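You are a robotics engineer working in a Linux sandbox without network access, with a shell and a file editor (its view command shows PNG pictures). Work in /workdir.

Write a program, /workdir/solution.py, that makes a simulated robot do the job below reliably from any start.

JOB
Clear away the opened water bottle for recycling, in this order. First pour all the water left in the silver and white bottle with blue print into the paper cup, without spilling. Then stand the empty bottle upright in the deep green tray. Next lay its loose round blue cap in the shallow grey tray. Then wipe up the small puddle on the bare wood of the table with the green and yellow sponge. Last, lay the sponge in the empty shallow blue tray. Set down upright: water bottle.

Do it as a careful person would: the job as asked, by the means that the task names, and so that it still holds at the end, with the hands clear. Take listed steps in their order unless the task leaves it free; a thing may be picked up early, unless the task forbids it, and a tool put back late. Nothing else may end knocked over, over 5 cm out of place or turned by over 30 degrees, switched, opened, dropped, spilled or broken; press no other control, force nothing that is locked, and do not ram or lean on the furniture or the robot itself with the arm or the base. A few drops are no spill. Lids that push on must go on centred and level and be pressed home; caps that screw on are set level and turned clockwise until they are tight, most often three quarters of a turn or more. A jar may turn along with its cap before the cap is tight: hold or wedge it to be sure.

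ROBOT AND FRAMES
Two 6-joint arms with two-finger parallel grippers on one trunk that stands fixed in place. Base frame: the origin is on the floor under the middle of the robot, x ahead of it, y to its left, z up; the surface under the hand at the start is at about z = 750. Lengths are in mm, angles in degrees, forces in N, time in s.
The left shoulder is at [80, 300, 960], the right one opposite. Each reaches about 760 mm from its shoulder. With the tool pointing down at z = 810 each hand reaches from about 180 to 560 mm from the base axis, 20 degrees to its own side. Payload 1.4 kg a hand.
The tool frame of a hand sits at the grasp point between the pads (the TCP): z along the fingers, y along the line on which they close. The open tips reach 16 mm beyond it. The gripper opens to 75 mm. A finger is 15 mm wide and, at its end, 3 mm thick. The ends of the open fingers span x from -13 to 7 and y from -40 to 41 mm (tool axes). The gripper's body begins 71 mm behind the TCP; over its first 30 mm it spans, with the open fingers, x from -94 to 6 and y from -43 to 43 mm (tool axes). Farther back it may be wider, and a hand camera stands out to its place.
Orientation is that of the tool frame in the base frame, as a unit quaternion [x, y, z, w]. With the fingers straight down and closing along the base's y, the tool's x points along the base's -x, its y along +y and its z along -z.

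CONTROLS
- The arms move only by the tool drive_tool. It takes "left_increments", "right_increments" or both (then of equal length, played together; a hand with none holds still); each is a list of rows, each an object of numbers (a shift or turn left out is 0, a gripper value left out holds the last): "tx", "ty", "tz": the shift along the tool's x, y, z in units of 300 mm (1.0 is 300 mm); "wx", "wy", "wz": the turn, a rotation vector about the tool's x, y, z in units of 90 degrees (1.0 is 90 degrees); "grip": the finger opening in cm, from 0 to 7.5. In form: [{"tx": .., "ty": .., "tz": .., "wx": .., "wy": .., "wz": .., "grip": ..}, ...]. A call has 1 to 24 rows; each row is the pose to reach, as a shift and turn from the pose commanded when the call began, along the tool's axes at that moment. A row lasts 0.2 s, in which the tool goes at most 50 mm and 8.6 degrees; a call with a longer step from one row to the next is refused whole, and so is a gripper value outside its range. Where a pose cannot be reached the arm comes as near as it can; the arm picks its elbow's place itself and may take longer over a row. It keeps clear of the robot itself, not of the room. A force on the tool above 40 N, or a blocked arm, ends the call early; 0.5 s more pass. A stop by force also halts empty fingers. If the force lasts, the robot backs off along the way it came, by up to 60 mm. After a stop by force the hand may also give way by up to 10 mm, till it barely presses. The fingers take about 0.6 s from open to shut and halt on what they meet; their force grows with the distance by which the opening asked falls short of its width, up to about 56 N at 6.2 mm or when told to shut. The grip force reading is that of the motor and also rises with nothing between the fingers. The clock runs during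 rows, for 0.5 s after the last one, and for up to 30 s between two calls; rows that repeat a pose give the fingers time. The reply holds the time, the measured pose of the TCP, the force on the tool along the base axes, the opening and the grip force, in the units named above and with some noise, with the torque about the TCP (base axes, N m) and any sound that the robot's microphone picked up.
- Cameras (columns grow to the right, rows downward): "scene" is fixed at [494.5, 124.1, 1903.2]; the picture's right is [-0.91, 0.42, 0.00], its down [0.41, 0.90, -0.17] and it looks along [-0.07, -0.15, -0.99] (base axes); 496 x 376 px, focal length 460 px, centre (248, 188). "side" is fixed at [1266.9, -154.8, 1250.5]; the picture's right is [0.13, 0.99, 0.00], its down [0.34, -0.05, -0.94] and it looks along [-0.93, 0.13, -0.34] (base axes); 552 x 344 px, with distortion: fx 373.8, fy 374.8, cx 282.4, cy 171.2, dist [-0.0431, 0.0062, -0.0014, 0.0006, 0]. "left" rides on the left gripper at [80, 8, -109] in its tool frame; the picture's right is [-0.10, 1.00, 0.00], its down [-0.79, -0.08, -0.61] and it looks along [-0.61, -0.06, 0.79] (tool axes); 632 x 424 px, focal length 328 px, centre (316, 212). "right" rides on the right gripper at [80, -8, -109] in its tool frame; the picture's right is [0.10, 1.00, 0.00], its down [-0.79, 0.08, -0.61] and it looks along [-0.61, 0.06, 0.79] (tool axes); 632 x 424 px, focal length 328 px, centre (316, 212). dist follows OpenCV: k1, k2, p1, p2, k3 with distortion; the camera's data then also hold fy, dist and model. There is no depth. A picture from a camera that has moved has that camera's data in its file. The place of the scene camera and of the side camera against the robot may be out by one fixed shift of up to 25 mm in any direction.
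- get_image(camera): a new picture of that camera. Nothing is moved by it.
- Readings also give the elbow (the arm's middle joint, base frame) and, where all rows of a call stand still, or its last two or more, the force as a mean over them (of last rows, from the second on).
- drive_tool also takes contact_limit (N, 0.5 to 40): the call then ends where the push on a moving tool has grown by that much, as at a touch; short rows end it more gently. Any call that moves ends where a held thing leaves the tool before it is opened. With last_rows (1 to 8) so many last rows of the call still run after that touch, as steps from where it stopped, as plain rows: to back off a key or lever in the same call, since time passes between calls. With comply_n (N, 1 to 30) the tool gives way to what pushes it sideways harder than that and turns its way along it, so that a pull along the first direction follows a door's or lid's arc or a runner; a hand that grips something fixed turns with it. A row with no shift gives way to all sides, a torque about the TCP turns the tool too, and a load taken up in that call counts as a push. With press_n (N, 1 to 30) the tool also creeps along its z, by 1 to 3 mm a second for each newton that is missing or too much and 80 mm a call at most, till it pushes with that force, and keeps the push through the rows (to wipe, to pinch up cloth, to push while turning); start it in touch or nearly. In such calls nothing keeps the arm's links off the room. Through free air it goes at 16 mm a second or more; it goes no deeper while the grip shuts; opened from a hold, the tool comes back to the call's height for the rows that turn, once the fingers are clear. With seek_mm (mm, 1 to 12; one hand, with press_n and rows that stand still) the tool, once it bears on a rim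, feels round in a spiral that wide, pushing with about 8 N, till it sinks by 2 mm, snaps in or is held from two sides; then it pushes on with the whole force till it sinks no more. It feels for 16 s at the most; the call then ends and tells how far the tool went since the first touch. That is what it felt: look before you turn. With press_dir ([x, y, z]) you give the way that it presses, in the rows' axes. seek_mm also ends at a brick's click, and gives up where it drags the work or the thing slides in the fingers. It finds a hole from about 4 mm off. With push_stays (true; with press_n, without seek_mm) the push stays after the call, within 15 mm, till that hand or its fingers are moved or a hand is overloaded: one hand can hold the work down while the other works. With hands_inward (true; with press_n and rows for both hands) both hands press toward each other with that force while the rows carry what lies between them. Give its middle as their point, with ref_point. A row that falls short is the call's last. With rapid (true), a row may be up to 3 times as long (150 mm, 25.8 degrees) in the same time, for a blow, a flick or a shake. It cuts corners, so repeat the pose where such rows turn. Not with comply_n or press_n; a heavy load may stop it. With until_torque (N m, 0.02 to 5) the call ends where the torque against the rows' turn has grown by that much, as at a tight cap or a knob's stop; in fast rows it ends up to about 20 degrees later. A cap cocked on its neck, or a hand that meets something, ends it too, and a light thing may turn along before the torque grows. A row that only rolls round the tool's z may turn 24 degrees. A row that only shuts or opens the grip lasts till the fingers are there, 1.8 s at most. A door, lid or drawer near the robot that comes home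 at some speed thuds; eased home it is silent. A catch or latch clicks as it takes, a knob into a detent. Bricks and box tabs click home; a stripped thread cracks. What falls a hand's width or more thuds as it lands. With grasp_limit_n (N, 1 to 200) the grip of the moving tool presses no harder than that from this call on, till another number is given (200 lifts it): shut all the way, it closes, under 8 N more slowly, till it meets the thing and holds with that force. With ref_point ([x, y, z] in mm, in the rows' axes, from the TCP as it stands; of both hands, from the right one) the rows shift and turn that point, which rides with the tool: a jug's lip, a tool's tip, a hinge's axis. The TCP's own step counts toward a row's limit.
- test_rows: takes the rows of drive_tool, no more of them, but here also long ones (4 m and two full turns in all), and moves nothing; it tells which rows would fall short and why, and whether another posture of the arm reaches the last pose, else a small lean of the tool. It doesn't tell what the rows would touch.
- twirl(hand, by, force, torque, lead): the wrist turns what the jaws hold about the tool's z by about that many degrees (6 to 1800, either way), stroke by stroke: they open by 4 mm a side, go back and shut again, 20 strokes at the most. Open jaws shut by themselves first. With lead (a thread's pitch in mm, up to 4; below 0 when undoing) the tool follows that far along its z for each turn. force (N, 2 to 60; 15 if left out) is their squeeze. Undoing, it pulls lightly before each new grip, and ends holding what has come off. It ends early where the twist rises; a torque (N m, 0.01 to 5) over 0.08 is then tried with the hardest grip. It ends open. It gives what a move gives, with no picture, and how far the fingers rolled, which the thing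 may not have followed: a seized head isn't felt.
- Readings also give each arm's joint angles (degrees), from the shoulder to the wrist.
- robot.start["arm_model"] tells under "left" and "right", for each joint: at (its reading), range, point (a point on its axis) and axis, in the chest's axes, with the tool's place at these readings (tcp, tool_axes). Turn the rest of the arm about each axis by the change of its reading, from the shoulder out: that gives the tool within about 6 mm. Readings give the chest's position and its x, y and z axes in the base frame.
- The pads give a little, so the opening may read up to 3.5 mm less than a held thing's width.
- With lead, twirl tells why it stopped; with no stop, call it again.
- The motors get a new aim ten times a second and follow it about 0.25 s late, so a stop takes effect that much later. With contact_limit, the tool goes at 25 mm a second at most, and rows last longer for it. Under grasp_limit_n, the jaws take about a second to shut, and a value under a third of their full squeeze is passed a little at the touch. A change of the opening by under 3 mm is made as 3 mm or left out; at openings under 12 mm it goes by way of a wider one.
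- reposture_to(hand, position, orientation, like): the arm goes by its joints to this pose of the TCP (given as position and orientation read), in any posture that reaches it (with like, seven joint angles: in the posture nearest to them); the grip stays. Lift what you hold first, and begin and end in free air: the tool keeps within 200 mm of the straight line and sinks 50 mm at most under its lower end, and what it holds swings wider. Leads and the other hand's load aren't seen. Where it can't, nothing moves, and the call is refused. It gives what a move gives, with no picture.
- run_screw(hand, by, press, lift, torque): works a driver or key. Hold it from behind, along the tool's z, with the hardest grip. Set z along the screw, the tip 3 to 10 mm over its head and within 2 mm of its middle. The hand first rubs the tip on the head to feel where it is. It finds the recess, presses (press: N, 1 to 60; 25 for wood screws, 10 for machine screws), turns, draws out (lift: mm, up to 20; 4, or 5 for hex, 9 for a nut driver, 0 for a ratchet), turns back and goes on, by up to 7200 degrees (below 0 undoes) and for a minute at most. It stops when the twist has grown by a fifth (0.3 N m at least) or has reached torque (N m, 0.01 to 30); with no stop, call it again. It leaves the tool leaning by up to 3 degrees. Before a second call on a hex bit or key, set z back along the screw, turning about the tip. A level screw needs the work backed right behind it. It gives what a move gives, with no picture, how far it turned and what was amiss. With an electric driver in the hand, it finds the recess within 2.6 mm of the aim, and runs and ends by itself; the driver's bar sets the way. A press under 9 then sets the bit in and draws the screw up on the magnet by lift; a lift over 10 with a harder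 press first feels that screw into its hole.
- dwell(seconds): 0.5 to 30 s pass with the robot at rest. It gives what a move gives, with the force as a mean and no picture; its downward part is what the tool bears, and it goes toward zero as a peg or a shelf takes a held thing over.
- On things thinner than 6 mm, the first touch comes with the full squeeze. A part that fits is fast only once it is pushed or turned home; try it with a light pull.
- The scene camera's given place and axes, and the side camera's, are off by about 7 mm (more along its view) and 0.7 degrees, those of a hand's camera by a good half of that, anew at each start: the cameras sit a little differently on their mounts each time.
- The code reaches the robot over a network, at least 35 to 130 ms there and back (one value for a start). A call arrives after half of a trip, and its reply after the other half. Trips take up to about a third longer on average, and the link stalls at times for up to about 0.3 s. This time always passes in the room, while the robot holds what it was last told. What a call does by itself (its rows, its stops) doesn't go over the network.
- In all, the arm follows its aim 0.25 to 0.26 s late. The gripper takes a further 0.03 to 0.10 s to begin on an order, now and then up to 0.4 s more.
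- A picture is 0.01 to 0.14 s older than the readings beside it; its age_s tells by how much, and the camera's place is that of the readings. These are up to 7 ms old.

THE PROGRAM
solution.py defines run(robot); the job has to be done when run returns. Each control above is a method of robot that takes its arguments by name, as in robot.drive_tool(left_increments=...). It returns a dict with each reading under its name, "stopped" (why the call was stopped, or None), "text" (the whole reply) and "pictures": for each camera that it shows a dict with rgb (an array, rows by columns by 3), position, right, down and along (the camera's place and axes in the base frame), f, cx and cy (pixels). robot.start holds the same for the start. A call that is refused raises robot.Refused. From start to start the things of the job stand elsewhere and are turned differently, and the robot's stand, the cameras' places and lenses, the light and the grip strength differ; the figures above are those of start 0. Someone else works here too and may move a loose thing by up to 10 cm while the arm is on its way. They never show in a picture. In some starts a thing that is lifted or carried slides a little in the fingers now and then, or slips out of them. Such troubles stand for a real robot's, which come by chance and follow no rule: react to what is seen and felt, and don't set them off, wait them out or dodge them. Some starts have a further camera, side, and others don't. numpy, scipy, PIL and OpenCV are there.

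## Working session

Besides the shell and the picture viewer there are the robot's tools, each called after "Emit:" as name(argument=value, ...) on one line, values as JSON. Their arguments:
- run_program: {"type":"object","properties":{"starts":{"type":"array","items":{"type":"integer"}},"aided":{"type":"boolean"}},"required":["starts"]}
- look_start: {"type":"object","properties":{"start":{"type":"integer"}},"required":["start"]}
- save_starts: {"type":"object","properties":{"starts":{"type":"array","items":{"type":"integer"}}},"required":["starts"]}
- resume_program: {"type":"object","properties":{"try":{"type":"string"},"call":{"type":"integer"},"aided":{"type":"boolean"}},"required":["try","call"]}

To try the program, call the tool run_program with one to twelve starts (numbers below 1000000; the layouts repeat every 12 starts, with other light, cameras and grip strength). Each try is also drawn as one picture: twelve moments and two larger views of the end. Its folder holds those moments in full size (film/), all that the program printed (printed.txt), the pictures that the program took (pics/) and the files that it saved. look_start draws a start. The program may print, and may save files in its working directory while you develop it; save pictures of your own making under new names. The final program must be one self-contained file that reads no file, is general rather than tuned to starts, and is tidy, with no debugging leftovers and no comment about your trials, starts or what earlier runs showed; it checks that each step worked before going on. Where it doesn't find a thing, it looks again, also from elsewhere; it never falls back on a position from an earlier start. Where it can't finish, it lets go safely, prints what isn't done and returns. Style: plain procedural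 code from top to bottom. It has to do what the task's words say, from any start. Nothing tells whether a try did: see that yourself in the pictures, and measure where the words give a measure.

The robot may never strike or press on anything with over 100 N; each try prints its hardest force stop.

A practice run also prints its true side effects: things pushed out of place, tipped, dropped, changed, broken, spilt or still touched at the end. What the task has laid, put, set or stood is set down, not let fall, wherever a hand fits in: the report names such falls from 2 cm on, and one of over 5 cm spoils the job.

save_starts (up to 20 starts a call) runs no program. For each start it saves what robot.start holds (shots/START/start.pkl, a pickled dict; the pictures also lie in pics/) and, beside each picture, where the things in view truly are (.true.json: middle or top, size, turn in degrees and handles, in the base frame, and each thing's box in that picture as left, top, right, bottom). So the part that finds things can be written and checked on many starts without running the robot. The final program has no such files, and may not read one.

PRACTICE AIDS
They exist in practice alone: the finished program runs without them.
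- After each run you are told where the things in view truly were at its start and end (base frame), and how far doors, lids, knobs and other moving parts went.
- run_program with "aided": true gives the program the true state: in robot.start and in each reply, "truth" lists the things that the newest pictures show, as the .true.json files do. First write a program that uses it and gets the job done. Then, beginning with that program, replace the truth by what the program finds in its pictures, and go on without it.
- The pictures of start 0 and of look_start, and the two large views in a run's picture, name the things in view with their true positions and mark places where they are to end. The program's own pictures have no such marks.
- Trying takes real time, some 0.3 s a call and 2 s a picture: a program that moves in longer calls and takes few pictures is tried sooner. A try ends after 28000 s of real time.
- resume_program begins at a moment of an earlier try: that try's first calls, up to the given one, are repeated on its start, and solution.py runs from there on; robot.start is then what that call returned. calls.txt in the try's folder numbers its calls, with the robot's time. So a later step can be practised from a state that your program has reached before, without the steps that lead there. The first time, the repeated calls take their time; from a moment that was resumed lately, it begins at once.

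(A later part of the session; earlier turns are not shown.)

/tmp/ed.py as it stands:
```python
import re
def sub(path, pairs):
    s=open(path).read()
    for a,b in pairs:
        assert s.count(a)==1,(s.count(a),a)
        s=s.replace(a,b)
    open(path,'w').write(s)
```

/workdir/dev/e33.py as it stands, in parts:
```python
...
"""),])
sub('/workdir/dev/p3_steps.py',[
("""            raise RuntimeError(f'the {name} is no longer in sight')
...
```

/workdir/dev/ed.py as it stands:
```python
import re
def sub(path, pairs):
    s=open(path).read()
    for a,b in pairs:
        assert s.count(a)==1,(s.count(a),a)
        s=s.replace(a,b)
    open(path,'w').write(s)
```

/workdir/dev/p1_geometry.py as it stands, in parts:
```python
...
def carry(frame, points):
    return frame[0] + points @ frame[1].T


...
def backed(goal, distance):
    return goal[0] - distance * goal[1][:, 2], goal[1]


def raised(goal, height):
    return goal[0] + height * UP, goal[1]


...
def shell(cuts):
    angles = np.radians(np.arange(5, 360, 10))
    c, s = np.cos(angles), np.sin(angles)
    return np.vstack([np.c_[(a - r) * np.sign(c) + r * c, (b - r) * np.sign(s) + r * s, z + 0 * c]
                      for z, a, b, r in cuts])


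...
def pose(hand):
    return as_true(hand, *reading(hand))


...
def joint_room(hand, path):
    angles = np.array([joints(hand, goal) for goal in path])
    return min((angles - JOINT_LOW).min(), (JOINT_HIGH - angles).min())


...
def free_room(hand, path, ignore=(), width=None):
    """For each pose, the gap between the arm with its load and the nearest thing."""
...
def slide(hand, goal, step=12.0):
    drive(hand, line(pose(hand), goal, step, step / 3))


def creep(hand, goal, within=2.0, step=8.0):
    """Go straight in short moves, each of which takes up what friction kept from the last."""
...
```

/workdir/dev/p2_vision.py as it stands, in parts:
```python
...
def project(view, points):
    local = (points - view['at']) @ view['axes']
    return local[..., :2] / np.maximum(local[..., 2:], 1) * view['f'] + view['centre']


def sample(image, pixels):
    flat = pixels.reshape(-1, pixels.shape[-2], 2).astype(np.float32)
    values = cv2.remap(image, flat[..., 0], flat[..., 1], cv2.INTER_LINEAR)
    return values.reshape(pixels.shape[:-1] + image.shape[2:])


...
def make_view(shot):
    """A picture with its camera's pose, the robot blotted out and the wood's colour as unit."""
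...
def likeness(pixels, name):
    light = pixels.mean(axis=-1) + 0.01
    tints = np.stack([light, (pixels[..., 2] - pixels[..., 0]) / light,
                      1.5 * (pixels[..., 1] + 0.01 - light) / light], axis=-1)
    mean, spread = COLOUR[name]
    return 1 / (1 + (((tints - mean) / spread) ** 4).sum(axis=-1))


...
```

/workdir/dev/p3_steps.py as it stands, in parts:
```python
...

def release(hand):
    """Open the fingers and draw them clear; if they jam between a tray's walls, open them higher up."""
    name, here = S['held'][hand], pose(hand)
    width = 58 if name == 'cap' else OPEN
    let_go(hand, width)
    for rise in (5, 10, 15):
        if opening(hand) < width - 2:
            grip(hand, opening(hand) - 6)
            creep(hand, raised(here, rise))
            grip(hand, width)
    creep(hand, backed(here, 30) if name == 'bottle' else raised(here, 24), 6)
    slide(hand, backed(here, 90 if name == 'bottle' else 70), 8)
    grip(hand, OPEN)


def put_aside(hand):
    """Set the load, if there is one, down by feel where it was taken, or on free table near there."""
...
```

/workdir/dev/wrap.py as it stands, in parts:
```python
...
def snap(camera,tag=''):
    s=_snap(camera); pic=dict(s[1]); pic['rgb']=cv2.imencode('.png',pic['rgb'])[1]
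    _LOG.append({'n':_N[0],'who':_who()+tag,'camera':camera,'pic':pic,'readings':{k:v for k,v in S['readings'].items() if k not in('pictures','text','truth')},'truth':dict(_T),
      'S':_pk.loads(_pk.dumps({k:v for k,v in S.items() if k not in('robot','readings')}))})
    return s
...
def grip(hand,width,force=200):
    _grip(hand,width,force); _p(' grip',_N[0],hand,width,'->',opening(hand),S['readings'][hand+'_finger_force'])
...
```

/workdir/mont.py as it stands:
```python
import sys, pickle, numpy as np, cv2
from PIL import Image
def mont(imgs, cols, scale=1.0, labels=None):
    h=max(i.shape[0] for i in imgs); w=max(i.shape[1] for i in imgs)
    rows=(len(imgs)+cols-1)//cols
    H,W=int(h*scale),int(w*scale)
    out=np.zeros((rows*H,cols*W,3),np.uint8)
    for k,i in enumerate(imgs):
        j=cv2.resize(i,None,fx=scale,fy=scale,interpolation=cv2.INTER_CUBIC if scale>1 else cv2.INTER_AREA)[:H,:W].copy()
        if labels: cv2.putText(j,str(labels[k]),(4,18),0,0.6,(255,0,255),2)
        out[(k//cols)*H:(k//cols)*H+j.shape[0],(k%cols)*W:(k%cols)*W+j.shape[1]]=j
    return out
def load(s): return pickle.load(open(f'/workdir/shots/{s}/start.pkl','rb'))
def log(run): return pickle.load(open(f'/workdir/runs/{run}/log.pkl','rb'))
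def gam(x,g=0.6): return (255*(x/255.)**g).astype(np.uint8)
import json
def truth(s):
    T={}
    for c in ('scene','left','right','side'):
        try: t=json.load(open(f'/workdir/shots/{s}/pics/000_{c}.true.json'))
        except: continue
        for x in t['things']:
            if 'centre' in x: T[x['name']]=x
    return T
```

```bash
cd /workdir && cat dev/p2_vision.py
```

```text
# ---------------------------------------------------------------- seeing

def project(view, points):
    local = (points - view['at']) @ view['axes']
    return local[..., :2] / np.maximum(local[..., 2:], 1) * view['f'] + view['centre']


def sample(image, pixels):
    flat = pixels.reshape(-1, pixels.shape[-2], 2).astype(np.float32)
    values = cv2.remap(image, flat[..., 0], flat[..., 1], cv2.INTER_LINEAR)
    return values.reshape(pixels.shape[:-1] + image.shape[2:])


def in_sight(view, points):
    return sample(view['clear'], project(view, points)) > 0.99


def without(view, points, radius):
    """The view with the convex hull of these balls blotted out."""
    depth = (points - view['at']) @ view['axes'][:, 2]
    ahead = depth > radius + 12
    if not ahead.any():
        return view
    size = (radius * view['f'] / np.maximum(depth, 1) + 2)[ahead, None, None]
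    ring = project(view, points[ahead])[:, None] + size * shell([(0, 1, 1, 1)])[::3, :2]
    clear = view['clear'].copy()
    cv2.fillConvexPoly(clear, cv2.convexHull(np.clip(ring, -9000, 9000).reshape(-1, 2).astype(np.int32)), 0)
    return {**view, 'clear': clear}


def camera_axes(picture):
    return Rotation.from_matrix(np.array([picture[k] for k in ('right', 'down', 'along')]).T).as_matrix()


def snap(camera):
    """A new picture with the readings that go with it."""
    return camera, S['robot'].get_image(camera=camera)['pictures'][camera], S['readings']


def grain_of(gx, gy, faint):
    """The direction of edges as a doubled angle, of nearly unit length unless they are faint."""
    power = (gx * gx + gy * gy).sum(axis=2) + faint
    return np.dstack([(gx * gx - gy * gy).sum(axis=2) / power, 2 * (gx * gy).sum(axis=2) / power])


def bare_view(picture, at, axes):
    return {'at': at, 'axes': axes, 'f': picture['f'], 'centre': np.array([picture['cx'], picture['cy']]) - 0.5,
            'clear': np.pad(np.ones(np.array(picture['rgb'].shape[:2]) - 4, np.float32), 2)}


def make_view(shot):
    """A picture with its camera's pose, the robot blotted out and the wood's colour as unit."""
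    camera, picture, readings = shot
    latest, S['readings'] = S['readings'], readings
    if camera == 'scene':
        at, axes, pivot = picture['position'], camera_axes(picture), picture['position']
    else:
        (at, axes), pivot = chain(pose(camera), S['mount'][camera]), carry(pose(camera), WRIST)
    view = {**bare_view(picture, at, axes), 'camera': camera, 'pivot': pivot}
    for hand in SIDE:
        margin = 1.5 if hand == camera else 14
        for part in hand_parts(hand):
            view = without(view, carry(pose(hand), part[:, :3]), part[:, 3] + margin)
        for part in arm_parts(hand, pose(hand)) if hand != camera else []:
            view = without(view, part[:, :3], part[:, 3] + margin)
    S['readings'] = latest

    rgb = cv2.GaussianBlur(picture['rgb'].astype(np.float32), (0, 0), 0.7)
    table = grid(np.arange(340, 590, 5), np.arange(-550, 550, 5), 0)
    seen = sample(rgb, project(view, table))[in_sight(view, table)]
    if len(seen) > 300:
        level = seen.min(axis=1)
        S['wood'][camera] = np.median(seen[level >= 0.8 * np.percentile(level, 85)], axis=0)
    view['image'] = image = (rgb / S['wood'].get(camera, 200)).astype(np.float32)
    view['down'], view['across'] = np.gradient(image - 0.7 * cv2.GaussianBlur(image, (0, 0), 3), axis=(0, 1))
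    view['grain'] = cv2.GaussianBlur(grain_of(view['across'], view['down'], 0.0006), (0, 0), 0.8)
    return view


def find_mount(hand, shots):
    """Where the camera sits on the hand: the shift that lays the fingers' outline on theirs."""
    _, picture, readings = shots[-1]
    position = np.array(readings[hand + '_position'])
    tool = Rotation.from_quat(readings[hand + '_orientation']).as_matrix()
    view = bare_view(picture, (picture['position'] - position) @ tool, tool.T @ camera_axes(picture))
    corners = np.array([FINGER_OUTLINE, FINGER_OUTLINE[::-1] * [1, -1, 1]])
    points = np.linspace(corners[:, :-1], corners[:, 1:], 6)[1:-1].reshape(-1, 3)
    edge = np.diff(project(view, corners), axis=1).reshape(-1, 2)
    normals = np.tile(edge[:, ::-1] * [-1, 1] / np.linalg.norm(edge, axis=1, keepdims=True), (4, 1))
    grey = np.sqrt(np.mean([shot[1]['rgb'].mean(axis=2) for shot in shots], axis=0)).astype(np.float32)
    for step, count, blur in ((1.2, 14, 2.5), (0.3, 8, 1.0)):
        slope = np.dstack(np.gradient(cv2.GaussianBlur(grey, (0, 0), blur))[::-1])
        shifts = step * np.mgrid[(slice(-count, count + 1),) * 3].reshape(3, -1).T
        rise = np.vstack([(sample(slope, project(view, points - some[:, None])) * normals).sum(axis=2)
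                          for some in np.array_split(shifts, 10)])
        view['at'] = view['at'] + shifts[np.tanh(rise * blur).sum(axis=1).argmax()]
    S['mount'][hand] = view['at'], view['axes']


def likeness(pixels, name):
    light = pixels.mean(axis=-1) + 0.01
    tints = np.stack([light, (pixels[..., 2] - pixels[..., 0]) / light,
                      1.5 * (pixels[..., 1] + 0.01 - light) / light], axis=-1)
    mean, spread = COLOUR[name]
    return 1 / (1 + (((tints - mean) / spread) ** 4).sum(axis=-1))


def candidates(view, name, area):
    """The likeliest places of a thing, from its cuts matched on the picture laid flat at their heights."""
    cuts = CUTS[name]
    half = int((max(np.hypot(a - r, b - r) + r for _, a, b, r in cuts) + 12) / CELL)
    xs, ys = [np.arange(low - half * CELL, high + half * CELL, CELL) for low, high in area]
    layers = []
    for height, *_ in cuts:
        plane = grid(xs, ys, height)
        flat = sample(view['image'], project(view, plane))
        gx, gy = np.gradient(cv2.GaussianBlur(flat, (0, 0), 1.0), axis=(0, 1))
        surface = 'label' if name == 'bottle' and height < 150 else name
        layer = np.dstack([grain_of(gx, gy, 0.001), likeness(flat, surface)])
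        clear = cv2.erode(in_sight(view, plane).astype(np.float32), np.ones((3, 3)))
        layers.append((layer * clear[..., None]).astype(np.float32))
    x, y = np.mgrid[-half:half + 1, -half:half + 1] * CELL
    yaws, scores = np.arange(0, symmetry(name) or 1, 10.0), []
    for yaw in np.radians(yaws):
        score = 0
        for layer, cut in zip(layers, cuts):
            d = rim_distance(np.cos(yaw) * x + np.sin(yaw) * y, np.cos(yaw) * y - np.sin(yaw) * x, *cut[1:])
            nx, ny = np.gradient(d / CELL)
            band, inner, outer = [k / k.sum() for k in (np.exp(-(d / 2.5) ** 2), d < -2, abs(d - 7) < 4)]
            top = cut is cuts[-1]
            band *= 0.4 * top + 0.6 / len(cuts)
            tint = {'bottle': inner * (0.25 if top else 0.07),
                    'cup': inner * 0.4 * top}.get(name, (0.5 * inner - 0.3 * outer) * top)
            kernel = np.dstack([band * (nx * nx - ny * ny), band * 2 * nx * ny, tint])
            score = score + cv2.matchTemplate(layer, kernel.astype(np.float32), cv2.TM_CCORR)
        scores.append(score)
    turn, score, found = np.argmax(scores, axis=0), np.max(scores, axis=0), []
    for _ in range(4):
        i, j = np.unravel_index(score.argmax(), score.shape)
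        found.append(np.array([xs[i + half], ys[j + half], yaws[turn[i, j]]]))
        score[max(i - 12, 0):i + 13, max(j - 12, 0):j + 13] = -1
    return found


def distance_to(view, name, place):
    return np.linalg.norm(frame_at(place, 0, CUTS[name][-1][0])[0] - view['at'])


def edges_of(name, above):
    """A thing's edges: cuts they go round, heights they span, colour that brightens outward, rim width."""
    cuts = CUTS[name]
    top, length, width, corner = cuts[-1]
    if name == 'bottle':
        collar, neck = cuts[-3][0], cuts[-2][0]
        edges = [(cuts[-2:], (neck + 1, top - above), ANY, 0), (cuts[:-1], (0, collar - 1), ANY, 0),
                 (cuts[-3:-1], (collar + (not above), neck - 1), ANY, 0)]
        return edges + [([(top, 15.6, 15.6, 15.6)], (0, top), RED, 0)] * int(above)
    if name == 'cup':
        return [(cuts[-1:], (0, top), ANY, 0), (cuts, (0, top - 1), ANY, 0)]
    if 'tray' in name:
        return [([(top, length - WALL, width - WALL, corner - WALL)], (0, top), RED, WALL), (cuts, (0, 1), RED, 0)]
    if name == 'sponge':
        return [(cuts, (0, top), BLUE, 0), ([(SPONGE_SEAM, *cuts[-2][1:]), cuts[-1]], (0, SPONGE_SEAM), RED, 0)]
    return [(cuts, (0, top), RED, 0)]


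def outline(view, name, frame):
    """Edge points in sight as rows (x, y, z, normal in the picture, colour, rim in pixels), and their share."""
    rows, above = [np.zeros((0, 7))], ((view['at'] - frame[0]) @ frame[1])[2] > CUTS[name][-1][0] + 15
    for cuts, (low, high), colour, rim in edges_of(name, above):
        points = shell(cuts)
        points = points[(carry(frame, points) - view['at']) @ view['axes'][:, 2] > 25]
        if len(points) < 20:
            continue
        pixels = project(view, carry(frame, points))
        hull = cv2.convexHull(pixels.astype(np.float32), returnPoints=False)[:, 0]
        hull = np.r_[hull, hull[0]]
        sides = np.diff(pixels[hull], axis=0)
        way = np.r_[0, np.cumsum(np.linalg.norm(sides, axis=1) + 1e-6)]
        marks = np.linspace(0, way[-1], int(np.clip(way[-1] / 3, 40, 120)), endpoint=False)
        normals = (sides[:, ::-1] * [1, -1] / np.diff(way)[:, None])[np.searchsorted(way, marks, 'right') - 1]
        points = np.stack([np.interp(marks, way, points[hull, k]) for k in range(3)], axis=1)
        beyond = project(view, carry(frame, points * [1 + rim / cuts[0][1], 1 + rim / cuts[0][2], 1]))
        widths = ((beyond - project(view, carry(frame, points))) * normals).sum(axis=1)
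        real = (points[:, 2] > low - 0.1) & (points[:, 2] < high + 0.1)
        rows.append(np.c_[points, normals, np.full(len(marks), colour), widths][real])
    rows = np.vstack(rows)
    if len(rows) == 0:
        return rows, 0.0
    points, tray = carry(frame, rows[:, :3]), tray_under(name, frame[0])
    seen = in_sight(view, points)
    if tray:
        sunk, sight = np.maximum(TABLE + CUTS[tray][-1][0] + 2 - points[:, 2:], 0), view['at'] - points
        seen &= (sunk[:, 0] == 0) | (beyond_rim(tray, points + sight * sunk / np.maximum(sight[:, 2:], 1)) < -3)
    return rows[seen], seen.mean()


def slopes(view, frame, rows, offsets):
    """The picture's slope across and along an outline, at these pixel offsets from it."""
    normals = rows[:, None, 3:5]
    pixels = project(view, carry(frame, rows[:, :3]))[:, None] + offsets[..., None] * normals
    gx, gy = sample(view['across'], pixels), sample(view['down'], pixels)
    return gx * normals[..., :1] + gy * normals[..., 1:], gy * normals[..., :1] - gx * normals[..., 1:]


def match(view, frame, rows, reach):
    """For each edge point, the best edge within reach: (points, normals, where it lies, trust, span)."""
    points = carry(frame, rows[:, :3])
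    span = max(reach * view['f'] / np.linalg.norm(points.mean(axis=0) - view['at']), reach / 2 + 1)
    offsets = np.linspace(-span, span, 41)
    gains = []
    for colours, extra in ((rows[:, 5], 0), (np.full(len(rows), ANY), rows[:, 6:])):
        across, along = slopes(view, frame, rows, offsets + extra)
        plain = (np.linalg.norm(across, axis=2) - np.linalg.norm(along, axis=2)) / 1.7
        gain = np.dstack([across - abs(along), plain])[np.arange(len(rows)), :, colours.astype(int)]
        gains.append(np.sqrt(np.maximum(gain, 0)))
    gain = gains[0] + gains[1] * (rows[:, 6:] > 0)
    pick = np.argmax(gain * np.exp(-0.6 * (offsets / span) ** 2), axis=1)
    trust = np.minimum(gain[np.arange(len(pick)), pick] / 0.15, 1) ** 2 * min(0.5, 40 / len(pick))
    target = (project(view, points) * rows[:, 3:5]).sum(axis=1) + offsets[pick]
    return rows[:, :3], rows[:, 3:5], target, trust, span


def solve(x, spread, state, matches, loose=()):
    """A step towards the x for which state(x), a view and the things' frames, meets the matches."""
    def misfit(x):
        view, frames = state(x)
        return np.concatenate([(project(view, carry(frame, points)) * normals).sum(axis=1) - target
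                               for frame, (points, normals, target, *_) in zip(frames, matches)])

    gap = misfit(x)
    effect = np.stack([(misfit(x + step) - gap) * 100 for step in np.eye(len(x)) / 100], axis=1)
    trust = np.concatenate([m[3] for m in matches])
    span = np.concatenate([np.full(len(m[3]), m[4]) for m in matches])
    step, belief = np.zeros(len(x)), np.array(spread) ** -2.0
    for soft in (20, 1.2, 0.7, 0.4, 0.3, 0.3):
        weight = trust / (1 + ((gap + effect @ step) / (soft * span)) ** 2) ** 2
        for i in loose:
            belief[i:i + 2] = spread[i] ** -2.0 / (1 + (np.hypot(*(x + step)[i:i + 2]) / (60 * soft)) ** 2) ** 2
        step = -np.linalg.solve(effect.T @ (effect * weight[:, None]) + np.diag(belief),
                                effect.T @ (weight * gap) + belief * x)
    return x + step


def nudged(view, x):
    """The view after a shift of its hand, and a turn about the wrist."""
    turn = spin(x[3:6])
    return {**view, 'at': view['pivot'] + turn @ (view['at'] - view['pivot']) + x[:3], 'axes': turn @ view['axes']}


def refine(view, name, place, rise, reaches):
    """Fit a thing's place and slant, with the camera's height and tilt, to the edges round it."""
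    def state(x):
        slant = np.r_[x[6:], 0]
        propped = UP * (abs(np.radians(x[6:])) @ CUTS[name][0][2:0:-1]), spin(slant)
        return nudged(view, np.r_[0, 0, x[:3], 0]), [chain(frame_of(name, place + x[3:6]), propped)]

    play, tilt = S['doubt'][view['camera']]
    on_rim = 3 if name == 'sponge' and tray_under(name, place) and view['camera'] != 'scene' else 0.001
    spread = [play, tilt, tilt, 20, 20, 20 if symmetry(name) else 0.001, on_rim, on_rim]
    x = np.r_[rise, np.zeros(7)]
    for reach in (*reaches, 1.2, 1.2):
        now, (frame,) = state(x)
        rows, share = outline(now, name, frame)
        if len(rows) < 12:
            return []
        pairs = match(now, frame, rows, reach)
        x = solve(x, spread, state, [pairs])
    now, (frame,) = state(x)
    quality = evidence(now, name, frame, rows) - 0.01 * ((x[:3] / spread[:3]) ** 2).sum()
    return [{'view': now, 'place': place + x[3:6], 'match': pairs, 'quality': quality, 'share': share,
             'score': quality * share ** 0.25}]


def fits_near(view, name, place):
    """Fits of a thing from a place, and from the likeliest shifts that an arm's play can explain."""
    fits = refine(view, name, place, 0, (7, 4, 2))
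    rows = outline(view, name, frame_of(name, place))[0][::2]
    if view['camera'] == 'scene' or len(rows) < 8:
        return fits
    steps = np.mgrid[-11:12, -11:12, -8:9].reshape(3, -1).T
    shifts = steps * max(distance_to(view, name, place) / 130, 1.3)
    grain = sample(view['grain'], project(view, carry(frame_of(name, place), rows[:, :3]) + shifts[:, None]))
    nx, ny = rows[:, 3:5].T
    score = (grain @ np.diag([1, 2]) * np.c_[nx * nx - ny * ny, nx * ny]).sum(axis=(1, 2))
    for _ in range(3):
        best = score.argmax()
        fits += refine(view, name, place + shifts[best] * [1, 1, 0], -shifts[best, 2], (2,))
        score[abs(steps - steps[best]).max(axis=1) < 4] = -np.inf
    return fits


def evidence(view, name, frame, rows):
    """How well edges and colour bear a thing out, from 0 to 1."""
    support = []
    for extra in (0, rows[:, 6:]):
        across, along = [(g ** 2).mean(axis=(1, 2)) for g in slopes(view, frame, rows, np.r_[-0.5, 0.5] + extra)]
        support.append(np.mean((across - 2 * along) / (across + 2 * along + 1e-4)))
    height, length, width, _ = CUTS[name][-1]
    top = carry(frame, np.vstack([shell([(height, length * k, width * k, width * k * (length == width))])
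                                  for k in (0.3, 0.55, 0.75)]))
    seen = in_sight(view, top) & (view['at'][2] - top[0, 2] > 0.6 * np.linalg.norm(view['at'] - top[0]))
    colour = likeness(sample(view['image'], project(view, top))[seen], name).mean() if seen.sum() > 8 else 0.6
    if name == 'bottle' and tray_under(name, frame[0]):
        colour = 0.6
    return np.mean(support) * min(colour / 0.6, 1) * (1.25 if name == 'bottle' else 1)


def vacant(name, place):
    """Whether a thing could lie here: no tray lies in a tray, and no other thing in another."""
    return all(apart(place, there) > 45 for other, there in lying().items()
               if other != name and ('tray' in other) == ('tray' in name))


def overlooks(view, name, place):
    """Whether a view is high and steep enough to tell a thing at this place from others."""
    height = view['at'][2] - TABLE - CUTS[name][-1][0] / 2
    return height > 150 and apart(place, view['at']) < 1.35 * height


def spot(view, name, area):
    """The best fit of a thing in a view, or None. It is sought in the area if it isn't where it was."""
    fits = fits_near(view, name, S['places'][name]) if name in S['places'] else []
    if area and not any(fit['score'] > 0.58 for fit in fits):
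        starts = [start for start in candidates(view, name, area)
                  if overlooks(view, name, start) and vacant(name, start)]
        fits += [fit for start in starts for fit in fits_near(view, name, start)
                 if fit['quality'] > (0.5 if view['camera'] == 'scene' else 0.68) and fit['share'] > 0.35]
    enough = 0.3 if (view['camera'], name) in S['faint'] else 0.48
    return max((fit for fit in fits if fit['quality'] > enough and fit['share'] > 0.18),
               key=lambda fit: fit['score'], default=None)


def study(view, wanted=(), everywhere=False):
    """Bring the places of the things in a view, and its hand's error, up to date; returns their names."""
    camera, known = view['camera'], lying()
    names = [name for name in CUTS if name not in S['held'].values() and (name in known or name in wanted)]
    names.sort(key=lambda name: distance_to(view, name, known[name]) + 2000 * ('tray' in name)
               if name in known else 5000 * (name == 'bottle'))
    fits, rest = {}, view
    for name in names:
        area, fit, place = WORK_AREA, None, known.get(name)
        if name in known and not (everywhere and name in wanted):
            area = [(v - 140, v + 140) for v in place[:2]]
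        if name in wanted or (apart(place, view['at']) < 2 * (view['at'][2] - TABLE - CUTS[name][-1][0] / 2)
                              and outline(rest, name, frame_of(name, place))[1] > 0.55):
            fit = spot(rest, name, area)
        if fit:
            fits[name], place = fit, fit['place']
        if place is not None:
            seen_by = {**(fit['view'] if fit else view), 'clear': rest['clear']}
            body = carry(frame_of(name, place), shell(CUTS[name]))
            rest = {**rest, 'clear': without(seen_by, body, 0.5)['clear']}
    if not fits:
        return []

    def state(x):
        return nudged(view, x), [frame_of(*pair) for pair in zip(fits, anchors + x[6:].reshape(-1, 3))]

    found = np.array([fit['place'] for fit in fits.values()])
    anchors = np.array([np.r_[known.get(name, place)[:2], place[2]] for name, place in zip(fits, found)])
    leeway = [[5, 5, 20] if name in known and camera != 'scene' else [999, 999, 20] for name in fits]
    spread = np.concatenate([np.repeat(S['doubt'][camera], 3) * [1, 1, 1, 1, 1, 0.7], *leeway])
    x = np.r_[np.zeros(6), (found - anchors).ravel()]
    for _ in range(3):
        x = solve(x, spread, state, [fit['match'] for fit in fits.values()], range(6, len(x), 3))
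    view.update(nudged(view, x))
    if camera != 'scene':
        S['shift'][camera] = S['shift'][camera] + x[:3]
        S['tilt'][camera] = S['tilt'][camera] + x[3:6] @ spin(UP * bearing(camera, view['pivot']))
        S['doubt'][camera] = (6, 0.6)
    for name, place in zip(fits, anchors + x[6:].reshape(-1, 3)):
        if name in known and symmetry(name):
            place[2] -= symmetry(name) * round((place[2] - known[name][2]) / symmetry(name))
        if name in wanted or apart(place, known[name]) > 20 or camera == 'scene' and fits[name]['share'] > 0.6:
            S['places'][name] = place * [1, 1, symmetry(name) > 0]
    return list(fits)


def look(camera, *wanted, everywhere=False):
    return study(make_view(snap(camera)), wanted, everywhere)


def load_view(hand):
    """The hand camera's view in tool axes, with the slopes of its picture from coarse to fine."""
    picture = snap(hand)[1]
    view = bare_view(picture, *S['mount'][hand])
    for part in hand_parts(hand, opening(hand)):
        view = without(view, part[:, :3], part[:, 3] + 3)
    light, view['slopes'] = np.log(picture['rgb'][..., ::2].astype(np.float32) + 12), []
    for blur in (4.0, 2.5, 1.5):
        band = blur * (cv2.GaussianBlur(light, (0, 0), blur) - cv2.GaussianBlur(light, (0, 0), 2 * blur))
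        down, across = np.gradient(band, axis=(0, 1))
        slope = np.dstack([2 * down, across]) * view['clear'][..., None]
        view['slopes'].append(slope / np.sqrt((slope ** 2).sum(axis=2, keepdims=True) + 0.03 ** 2))
    return view


def note_load(hand):
    """Remember edges on the load, away from the pinch, with their places in tool axes."""
    name, view, depths = S['held'][hand], load_view(hand), np.arange(50, 220.0)
    pixels = np.argwhere(np.linalg.norm(view['slopes'][1][::5, ::5], axis=2) > 0.4)[:, ::-1] * 5
    rays = np.c_[(pixels - view['centre']) / view['f'], np.ones(len(pixels))] @ view['axes'].T
    points = view['at'] + rays[:, None] * depths[:, None]
    gaps = gap_to(name, carry(S['hold'][hand], points))
    points = points[np.arange(len(points)), np.argmin(np.maximum(gaps, 0) + depths / 1000, axis=1)]
    keep = (gaps.min(axis=1) < 2.5) & (carry(S['hold'][hand], points)[:, 0] < (-24 if name == 'sponge' else 10))
    if keep.sum() < 30:
        raise RuntimeError(f'the {name} is not seen in the fingers')
    S['marks'][hand] = points[keep], [sample(slope, pixels[keep]) for slope in view['slopes']], S['hold'][hand]


def resemblance(view, level, points, then, slips):
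    """How well the slopes noted at these points are met again after each slip (shift and turn)."""
    turns = Rotation.from_rotvec(np.radians(slips[:, 3:])).as_matrix()
    now = sample(view['slopes'][level], project(view, points @ turns.transpose(0, 2, 1) + slips[:, None, :3]))
    return np.einsum('tpk,pk->t', now, then) / np.sqrt((then ** 2).sum() * ((now ** 2).sum(axis=(1, 2)) + 9))


def best_slip(view, name, points, marks, slips):
    """The slip, sought from these on, after which the noted slopes are best met again, and how well."""
    random = np.random.default_rng(0)
    for level, scatter in ((0, 1.5), (0, 1), (1, 0.8), (1, 0.6), (1, 0.5), (2, 0.4), (2, 0.3), (2, 0)):
        every = len(points) // (300 + 200 * level) + 1
        alike = np.concatenate([resemblance(view, level, points[::every], marks[level][::every], some)
                                for some in np.array_split(slips, len(slips) // 300)])
        order = np.argsort(0.01 * ((slips / SLIP[name]) ** 2).sum(axis=1) - alike)
        best = slips[order[:int(60 * scatter) + 1]]
        trials = random.choice(best, 1500) + random.normal(0, scatter, (1500, 6)) * np.repeat([1, 1.5], 3)
        slips = np.vstack([best, trials])
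    return best[0], alike[order[0]]


def follow_load(hand):
    """Find how the load sits in the fingers now; returns whether its edges were found again."""
    name, view, (points, marks, (position, axes)) = S['held'][hand], load_view(hand), S['marks'][hand]
    slips = np.mgrid[-36:37:2, 0:1, -12:25:2, 0:1, -18:19:3, 0:1].reshape(6, -1).T.astype(float)
    slip, alike = best_slip(view, name, points, marks, slips)
    if name == 'bottle' and alike < 0.5:
        rolled = np.vstack([slips + np.r_[0, 0, 0, roll * axes[2]] for roll in range(-9, 10, 3)])
        slip, alike = best_slip(view, name, points, marks, rolled)
    if alike < (0.4 if name == 'bottle' else 0.28):
        return False
    axes = axes @ spin(slip[3:]).T
    S['hold'][hand] = position - axes @ slip[:3], axes
    if np.linalg.norm(slip[:3]) > 10 or name == 'bottle' and np.linalg.norm(slip[3:]) > 5:
        note_load(hand)
    return True


def cup_tint():
    """How blue the cup's floor looks from above, against its rim; None if the floor is hidden."""
    view = make_view(snap('scene'))
    if 'cup' not in study(view):
        return None
    frame, top = frame_at(S['places']['cup']), CUTS['cup'][-1][0]
    mouth = carry(frame, shell([(top, r, r, r) for r in range(8, 40, 5)]))
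    sight = mouth - view['at']
    floor = np.linalg.norm((mouth - sight * (top - 15) / sight[:, 2:] - frame[0])[:, :2], axis=1) < 29
    if floor.sum() < 12 or not in_sight(view, mouth).all():
        return None
    rim = sample(view['image'], project(view, carry(frame, shell([(top, 42, 42, 42)]))))
    colour = sample(view['image'], project(view, mouth[floor])).mean(axis=0) / np.median(rim, axis=0)
    return (colour[BLUE] - colour[RED]) / colour.mean()


def wet_edges(view, area):
    """Cells of the table, the slope of sharp faint edges on them, and which of them are bare wood."""
    for name, place in lying().items():
        view = without(view, carry(frame_at(place), shell(CUTS[name])), 5)
    cells = grid(*[np.arange(low, high, CELL) for low, high in area], 0)
    flat = sample(view['image'], project(view, cells))
    bare = cv2.erode((in_sight(view, cells) & (flat.min(axis=2) > 0.55)).astype(np.float32), np.ones((5, 5)))
    red = np.log(np.clip(flat[..., 0], 0.1, 1.08))
    sharp, soft = [cv2.GaussianBlur(red * bare, (0, 0), blur) / (cv2.GaussianBlur(bare, (0, 0), blur) + 1e-4)
                   for blur in (0.9, 3.5)]
    bare = cv2.erode(bare, np.ones((3, 3)))
    return cells[..., :2], (np.dstack(np.gradient(sharp - soft)) * bare[..., None]).astype(np.float32), bare > 0


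def wet_points(view, centre):
    """Points on the rim of any water round the centre; the cells there, and which of them are in sight.

    A short edge that runs only one way is the wood's grain.
    """
    cells, slope, bare = wet_edges(view, [(v - 70, v + 70) for v in centre])
    rim = (np.linalg.norm(slope, axis=2) > 0.012) & (np.linalg.norm(cells - centre, axis=2) < 55)
    count, labels = cv2.connectedComponents(rim.astype(np.uint8))
    for label in range(1, count):
        edge = slope[labels == label]
        weak, strong = np.linalg.eigvalsh(edge.T @ edge)
        rim[labels == label] = len(edge) >= (12 if weak > 0.1 * strong else 45)
    return cells[rim], cells, bare


def looks_wet(view, centre):
    """Whether a patch is darker than the wood and, unlike a shadow, no warmer and sharp all round."""
    rim, cells, bare = wet_points(view, centre)
    distance = np.linalg.norm(cells - centre, axis=2)
    inner, outer = distance < 20, abs(distance - 47) < 5
    x, y = (np.vstack([rim, cells[~bare & (abs(distance - 32) < 12)]]) - centre).T
    sectors = set(np.degrees(np.arctan2(y, x))[np.hypot(x, y) > 18] // 30 % 12)
    if len(rim) < 60 or len(sectors) < 10 or bare[inner].mean() < 0.5 or bare[outer].mean() < 0.3:
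        return False
    flat = sample(view['image'], project(view, np.insert(cells, 2, TABLE, axis=2)))
    red, _, blue = np.median(flat[inner & bare], axis=0) / np.median(flat[outer & bare], axis=0)
    return 0.72 < red < 0.94 and 0.98 < blue / red < 1.09


def spot_puddle(view):
    """The rim of a roundish patch of wet wood, or None."""
    cells, slope, _ = wet_edges(view, WORK_AREA)
    slope = slope / np.maximum(np.linalg.norm(slope, axis=2, keepdims=True), 0.015)
    x, y = np.mgrid[-22:23, -22:23] * CELL
    radius = np.hypot(x, y) + 1e-6
    ring = np.dstack([x, y]) / radius[..., None] ** 2 * (abs(radius - 30) < 13)[..., None] * CELL / (2 * np.pi)
    score = cv2.matchTemplate(np.maximum(np.linalg.norm(slope, axis=2, keepdims=True) - 0.5, 0) * 2 * slope,
                              ring.astype(np.float32), cv2.TM_CCORR)
    score = cv2.GaussianBlur(score, (0, 0), 2)
    while score.max() > 0.8:
        i, j = np.unravel_index(score.argmax(), score.shape)
        if looks_wet(view, cells[i + 22, j + 22]):
            return wet_points(view, cells[i + 22, j + 22])[0]
        score[max(i - 22, 0):i + 23, max(j - 22, 0):j + 23] = 0
    return None
```

```bash
cd /workdir && tail -5 solution.py; ls runs | tail -5; cat runs/046*/printed.txt | head -40; cat dev/wrap.py; cat dev/rl.py
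```

```text
for p in ((13,0,-19),(26,0,-38),(39,0,-54)): go(*p,3); show(p)
go(39,0,-54); show('down')
for a in (27,15,3,-9,-21): go(a,0,-54,2); show(a)
go(-21,0,-30,3); show('up'); go(-21,0,-4,3); show('up')
'''
045_start908
045_start909
045_start910
045_start911
046_start1006
held hand [0, 0, 0] ('spon', [-31, -6, 809]) ('blue', [0, 0, 755])
(13, 0, -19) hand [13, -6, -8] ('spon', [-21, -13, 803]) ('blue', [0, 0, 755])
(26, 0, -38) hand [27, -1, -37] ('spon', [-14, -6, 781]) ('blue', [0, 0, 755])
(39, 0, -54) hand [39, 2, -55] ('spon', [-6, -3, 772]) ('blue', [0, 0, 755])
down hand [38, 1, -56] ('spon', [-6, -3, 772]) ('blue', [0, 0, 755])
27 hand [28, -2, -56] ('spon', [-6, -3, 772]) ('blue', [0, 0, 755])
15 hand [15, 1, -57] ('spon', [-7, -2, 772]) ('blue', [0, 1, 755])
3 hand [2, 0, -55] ('spon', [-7, -2, 772]) ('blue', [0, 1, 755])
-9 hand [-8, 0, -53] ('spon', [-7, -1, 772]) ('blue', [0, 1, 755])
-21 hand [-22, 0, -54] ('spon', [-7, -1, 772]) ('blue', [0, 1, 755])
up hand [-22, 4, -34] ('spon', [-8, 0, 772]) ('blue', [0, 1, 755])
up hand [-21, 0, -4] ('spon', [-8, 0, 772]) ('blue', [0, 1, 755])

# ---- development logging
import pickle as _pk, time as _tm, traceback as _tb
class _Log:
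    n=0
    def append(s,x):
        with open('log.pkl','ab') as f: _pk.dump(x,f)
        s.n+=1
    def __len__(s): return s.n
_RESUME=None; _SEAT=False
_LOG=_Log(); _T={}; _N=[0]; _OUT=[]; _EXTRA=False
np.set_printoptions(linewidth=220,suppress=True,precision=1)
def _p(*a):
    with open('dev.txt','a') as f: f.write(' '.join(str(x) for x in a)+'\n')
_print=print
def print(*a): _p('***',*a); _print('call',_N[0],*[str(x)[:140] for x in a])
def _who():
    return '/'.join(f.name for f in _tb.extract_stack() if f.name in _SHOW)
_SHOW='bear_down release confirm check_water clear_hands prepare pour stand_bottle lay_cap wipe lay_sponge fetch find search home_in set_down check_in wipe_over see_water creep travel withdraw park stays check_load put_aside'.split()
class _Robot:
    def __init__(s,r): s.r=r; s.start=r.start; s.Refused=r.Refused
    def __getattr__(s,k):
        def f(**a):
            _N[0]+=1; r=getattr(s.r,k)(**a)
            if r.get('truth'): _T.update({t['name']:{**t,'n':_N[0]} for t in r['truth'] if 'centre' in t})
            if k=='drive_tool':
                h='left' if 'left_increments' in a else 'right'
                x=[l for l in r['text'].split('\n') if any(w in l for w in ('sound','hear','slid','slip'))]
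                if r['stopped'] or x: _p('   !',_N[0],h,(r['stopped'] or '')[:170],*x)
            return r
        return f
_snap,_study,_drive,_grip,_run,_wet=snap,study,drive,grip,run,wet_points
def snap(camera,tag=''):
    s=_snap(camera); pic=dict(s[1]); pic['rgb']=cv2.imencode('.png',pic['rgb'])[1]
    _LOG.append({'n':_N[0],'who':_who()+tag,'camera':camera,'pic':pic,'readings':{k:v for k,v in S['readings'].items() if k not in('pictures','text','truth')},'truth':dict(_T),
      'S':_pk.loads(_pk.dumps({k:v for k,v in S.items() if k not in('robot','readings')}))})
    return s
def study(view,wanted=(),everywhere=False):
    old=dict(S['places']); c=view['camera']; sh=S['shift'].get(c,0)*1
    f=_study(view,wanted,everywhere)
    mv=[f'MOVED {n}{(S["places"][n]-old[n])}' for n in old if n in S['places'] and apart(old[n],S['places'][n])>12]
    _p('  look',len(_LOG)-1,_who(),c,'+'.join(wanted) if len(wanted)<4 else 'all','->',','.join(n[:5] for n in f),'MISS' if set(wanted)-set(f) else '',*(('d',S['shift'][c]-sh,'tilt',S['tilt'][c]) if c!='scene' else ()),*mv)
    return f
def wet_points(view,centre):
    r=_wet(view,centre); _p('  wet',view['camera'],len(r[0]),round(float(r[2][np.linalg.norm(r[1]-centre,axis=2)<45].mean()),2),*((r[0].mean(axis=0),np.ptp(r[0],axis=0)) if len(r[0]) else ())); return r
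def drive(hand,path,*o):
    try: _drive(hand,path,*o)
    finally:
        p,R=pose(hand); r=S['readings']; _p(' go',_N[0],_who(),hand,len(path),'t',r['time_s'],'at',p,'err',p-path[-1][0],round(np.linalg.norm(turn_between(R,path[-1][1])),1),'F',r[hand+'_wrist_force'],'w',opening(hand),r[hand+'_finger_force'])
        if _EXTRA and S['held'][hand] and len(path)>4 and 'wipe_over' in _who():
            snap(hand,'+x'); _p('  xpic',len(_LOG)-1)
        if _SEAT and _who().startswith(('lay_sponge/creep','lay_sponge/release')): snap(hand,'+x'); _p('   T',*[(n[:6],_T[n]['centre']) for n in ('sponge','blue card tray') if n in _T])
        if _EXTRA and _who()=='pour' and len(path)>4: snap('right','+x')
def grip(hand,width,force=200):
    _grip(hand,width,force); _p(' grip',_N[0],hand,width,'->',opening(hand),S['readings'][hand+'_finger_force'])
_tint=cup_tint
def cup_tint():
    r=_tint(); _p('  tint',r); return r
_follow=follow_load; _res=resemblance; _A=[0]
def resemblance(v,level,p,t,sl):
    r=_res(v,level,p,t,sl); _A[0]=max(_A[0],r.max()) if level==2 else 0; return r
def follow_load(hand):
    r=_follow(hand); H0=S['marks'][hand][2]; H=S['hold'][hand]; _p('  load',len(_LOG)-1,_who(),S['held'][hand],r,round(float(_A[0]),2),H[0]-H0[0],turn_between(H0[1],H[1])); return r
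def run(robot):
    try:
        if _RESUME:
            import base64; S.update({'faint':set(),'marks':{},'taken':{},**_pk.loads(base64.b64decode(_RESUME[0])),'robot':_Robot(robot),'readings':robot.start}); exec(_RESUME[1],globals())
        else: _run(_Robot(robot))
    except Exception: _p(_tb.format_exc()); _print(_tb.format_exc()[-600:])
    finally:
        try: snap('scene')
        except Exception: pass
"""replay of logged looks"""
import pickle,sys,glob,gt
from mont import mont,gam,Image
exec(''.join(open(f'/workdir/dev/{f}.py').read() for f in ('p1_geometry','p2_vision','p3_steps')))
np.set_printoptions(linewidth=220,suppress=True,precision=1)
TN={'bottle':'water can','cup':'paper cup','cap':'water can cap','sponge':'sponge','green tray':'green dice tray','grey tray':'grey plate tray','blue tray':'blue card tray'}
def tplace(T,n):
    t=T[TN[n]]; return np.array([*t['centre'][:2],0 if not symmetry(n) else gt.syaw(t) if n=='sponge' else t['yaw']+90 if n=='blue tray' else t['yaw']])
def load(start):
    f=open(sorted(glob.glob(f'/workdir/runs/{start}/log.pkl' if '_' in str(start) else f'/workdir/runs/*_start{start}/log.pkl'))[-1],'rb'); L=[]
    while f.peek(1): x=pickle.load(f); L+=x if isinstance(x,list) else [x]
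    return L
def shot(l):
    S.clear(); S['faint']=set(); S.update(pickle.loads(pickle.dumps(l['S']))); S['readings']=l['readings']; pic=dict(l['pic']); pic['rgb']=cv2.imdecode(pic['rgb'],1)
    S['doubt']={k:(v if np.ndim(v) else np.array([7*v,v*(.5 if v==1 else 1)])) for k,v in S['doubt'].items()}
    return l['camera'],pic,l['readings']
def dots(im,px,k=1,col=(255,0,255)):
    for u in (px+.5)*k-.5: cv2.circle(im,(int(u[0]*16),int(u[1]*16)),10,col,-1,cv2.LINE_AA,4)
def overlay(view,rgb,names,k=1):
    im=cv2.resize(rgb,None,fx=k,fy=k,interpolation=cv2.INTER_CUBIC) if k!=1 else rgb.copy()
    for n in names:
        F=frame_of(n,S['places'][n]) if 'frame_of' in globals() else frame_at(S['places'][n]); rows,sh=outline(view,n,F)
        if len(rows): dots(im,project(view,carry(F,rows[:,:3])),k)
    return im
def save(ims,cols,k=1,lab=None): Image.fromarray(mont(ims,cols,k,lab)).save('/workdir/pics/t.png')
if __name__=='__main__':
    ims=[];lab=[]
    for a in sys.argv[3:]:
        s,ii=a.split(':'); L=load(s)
        for i in ii.split(','): l=L[int(i)]; ims.append(gam(shot(l)[1]['rgb'],.85)); lab.append(f'{s}:{i} '+l['who'][-28:])
    save(ims,int(sys.argv[1]),float(sys.argv[2]),lab)
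```

```bash
cd /workdir && ./py - <<'EOF'
from ed import sub
sub('/workdir/dev/p3_steps.py',[
('''def release(hand):
''','''def shed_sponge(hand, seat):
    """If the sponge hangs on to the open fingers, take it down to its seat and draw them off it level."""
    view = make_view(snap(hand))
    between = sample(view['image'], project(view, carry(pose(hand), shell([(0, 6, 6, 6)]))))
    low = raised(seat, 4)
    out = low[0] + 60 * np.cross(UP, low[1][:, 1]), low[1]
    if (likeness(between, 'sponge').mean() > 0.27 and joint_room(hand, [out]) > 0
            and free_room(hand, [out], ('sponge', HOME['sponge'], 'table'))[0] > 2):
        for goal in (low, out, raised(out, 50)):
            creep(hand, goal, 5, 13)


def release(hand):
'''),
('''    slide(hand, backed(here, 90 if name == 'bottle' else 70), 8)
    grip(hand, OPEN)
''','''    slide(hand, backed(here, 90 if name == 'bottle' else 70), 8)
    if name == 'sponge':
        shed_sponge(hand, here)
    grip(hand, OPEN)
'''),
])
EOF
sed -i 's/^_SHOW=.bear_down /_SHOW='"'"'shed_sponge bear_down /' dev/wrap.py; grep -n "^_SHOW" dev/wrap.py; ls runs/030_start1006; sed -n 296,325p runs/030_start1006/calls.txt | cut -c1-200; ls runs/029_start905; grep -n "release" runs/029_start905/dev.txt | tail -30 | cut -c1-220
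```

```text
19:_SHOW='shed_sponge bear_down release confirm check_water clear_hands prepare pour stand_bottle lay_cap wipe lay_sponge fetch find search home_in set_down check_in wipe_over see_water creep travel withdraw park stays check_load put_aside'.split()
calls.txt
film
film.png
pics
printed.txt
solution.py
296 397.4 s drive_tool
297 398.1 s drive_tool
298 398.9 s drive_tool
299 399.7 s drive_tool
300 400.5 s drive_tool
301 401.3 s drive_tool
302 402.1 s drive_tool
303 402.8 s drive_tool
304 403.6 s drive_tool
305 404.4 s drive_tool
306 405.2 s drive_tool
307 405.9 s drive_tool
308 406.7 s drive_tool
309 407.5 s drive_tool
310 408.7 s drive_tool
311 409.5 s drive_tool
312 410.4 s drive_tool
313 411.2 s drive_tool
314 412.0 s drive_tool
315 414.0 s drive_tool
316 415.1 s drive_tool
317 415.1 s get_image
318 416.4 s get_image
319 417.8 s get_image
320 421.7 s drive_tool
321 421.8 s get_image
322 425.4 s drive_tool
323 425.5 s get_image
324 426.0 s get_image
325 427.4 s drive_tool
calls.txt
dev.txt
film
film.png
log.pkl
pics
printed.txt
solution.py
111: go 116 stand_bottle/release/creep left 1 t 175.3 at [432.1 389.5 841. ] err [-2.2 -0.2 -5.8] 1.4 F [3.3, 0.7, -5.8] w 74.8 0.0
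112: go 117 stand_bottle/release/creep left 1 t 176.1 at [429.7 384.3 851. ] err [-0.7 -0.8 -0.1] 0.3 F [4.6, 0.7, -5.0] w 74.8 0.1
113: go 118 stand_bottle/release/creep left 1 t 177.0 at [425.3 382.  855.2] err [-1.2  1.5 -0.1] 0.4 F [2.3, 0.3, -2.0] w 74.8 0.2
114: go 119 stand_bottle/release/creep left 1 t 177.8 at [423.1 374.9 858.2] err [ 0.5 -1.  -1.3] 0.4 F [4.3, 1.5, -1.6] w 74.8 0.0
115: go 120 stand_bottle/release left 8 t 180.0 at [382.4 336.6 881.8] err [1.  0.2 3.8] 0.8 F [3.4, 0.0, -2.3] w 74.8 0.1
159: go 164 lay_cap/release/creep right 1 t 230.2 at [ 589.6 -277.6  770.6] err [-1.9  0.4 -7.3] 0.4 F [3.4, -0.1, 0.1] w 58.4 0.1
160: go 165 lay_cap/release/creep right 2 t 231.2 at [ 585.9 -277.6  774.3] err [-5.6  0.3 -9.7] 1.7 F [5.4, -0.9, -2.9] w 58.4 0.0
161: go 166 lay_cap/release/creep right 2 t 232.2 at [ 592.4 -278.5  791.2] err [ 0.8 -0.5  1.2] 0.3 F [1.3, -0.1, -2.5] w 58.4 0.1
162: go 167 lay_cap/release/creep right 1 t 233.0 at [ 592.  -278.1  796.6] err [ 0.4 -0.1  0.5] 0.4 F [-2.6, 0.2, -1.5] w 58.4 0.0
163: go 168 lay_cap/release right 7 t 235.0 at [ 563.7 -296.5  832. ] err [5.4 1.7 1.8] 0.5 F [5.2, -0.1, -1.6] w 58.4 0.1
324: go 296 lay_sponge/release/creep right 1 t 401.5 at [ 551.  -411.5  785.7] err [-2.3  0.1 -7.9] 0.6 F [0.1, -0.3, -1.5] w 74.8 0.0
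325: go 297 lay_sponge/release/creep right 2 t 402.5 at [ 549.3 -410.2  794.3] err [-4.1  1.4 -7.3] 1.4 F [1.2, -1.8, -2.6] w 74.8 0.1
326: go 298 lay_sponge/release/creep right 2 t 403.7 at [ 555.2 -410.9  809.4] err [ 1.8  0.7 -0.1] 0.4 F [-2.4, -0.8, -2.1] w 74.8 0.1
327: go 299 lay_sponge/release right 7 t 405.8 at [ 551.6 -374.2  846.4] err [-0.1 -2.3  3.3] 0.6 F [2.5, -1.0, -1.7] w 74.8 0.0
394: go 366 lay_sponge/release/creep right 1 t 478.7 at [ 552.6 -417.4  779.6] err [-2.   0.1 -6.5] 0.4 F [-2.9, -0.4, -0.1] w 74.8 0.0
395: go 367 lay_sponge/release/creep right 2 t 479.8 at [ 551.1 -418.1  784.8] err [-3.4 -0.4 -7.3] 1.0 F [10.9, 0.2, -2.2] w 74.8 0.1
396: go 368 lay_sponge/release/creep right 2 t 480.8 at [ 555.6 -417.8  796.2] err [ 1.3 -0.1 -2. ] 0.2 F [3.6, -0.1, -0.9] w 74.8 0.1
397: go 369 lay_sponge/release/creep right 1 t 481.6 at [ 552.1 -416.5  801.4] err [-2.2  1.3 -2.9] 0.7 F [1.0, 0.1, -1.4] w 74.8 0.1
398: go 370 lay_sponge/release right 7 t 483.6 at [ 549.7 -378.   839. ] err [-1.7  0.1  1.1] 0.4 F [0.0, -0.3, -2.1] w 74.8 0.1
```

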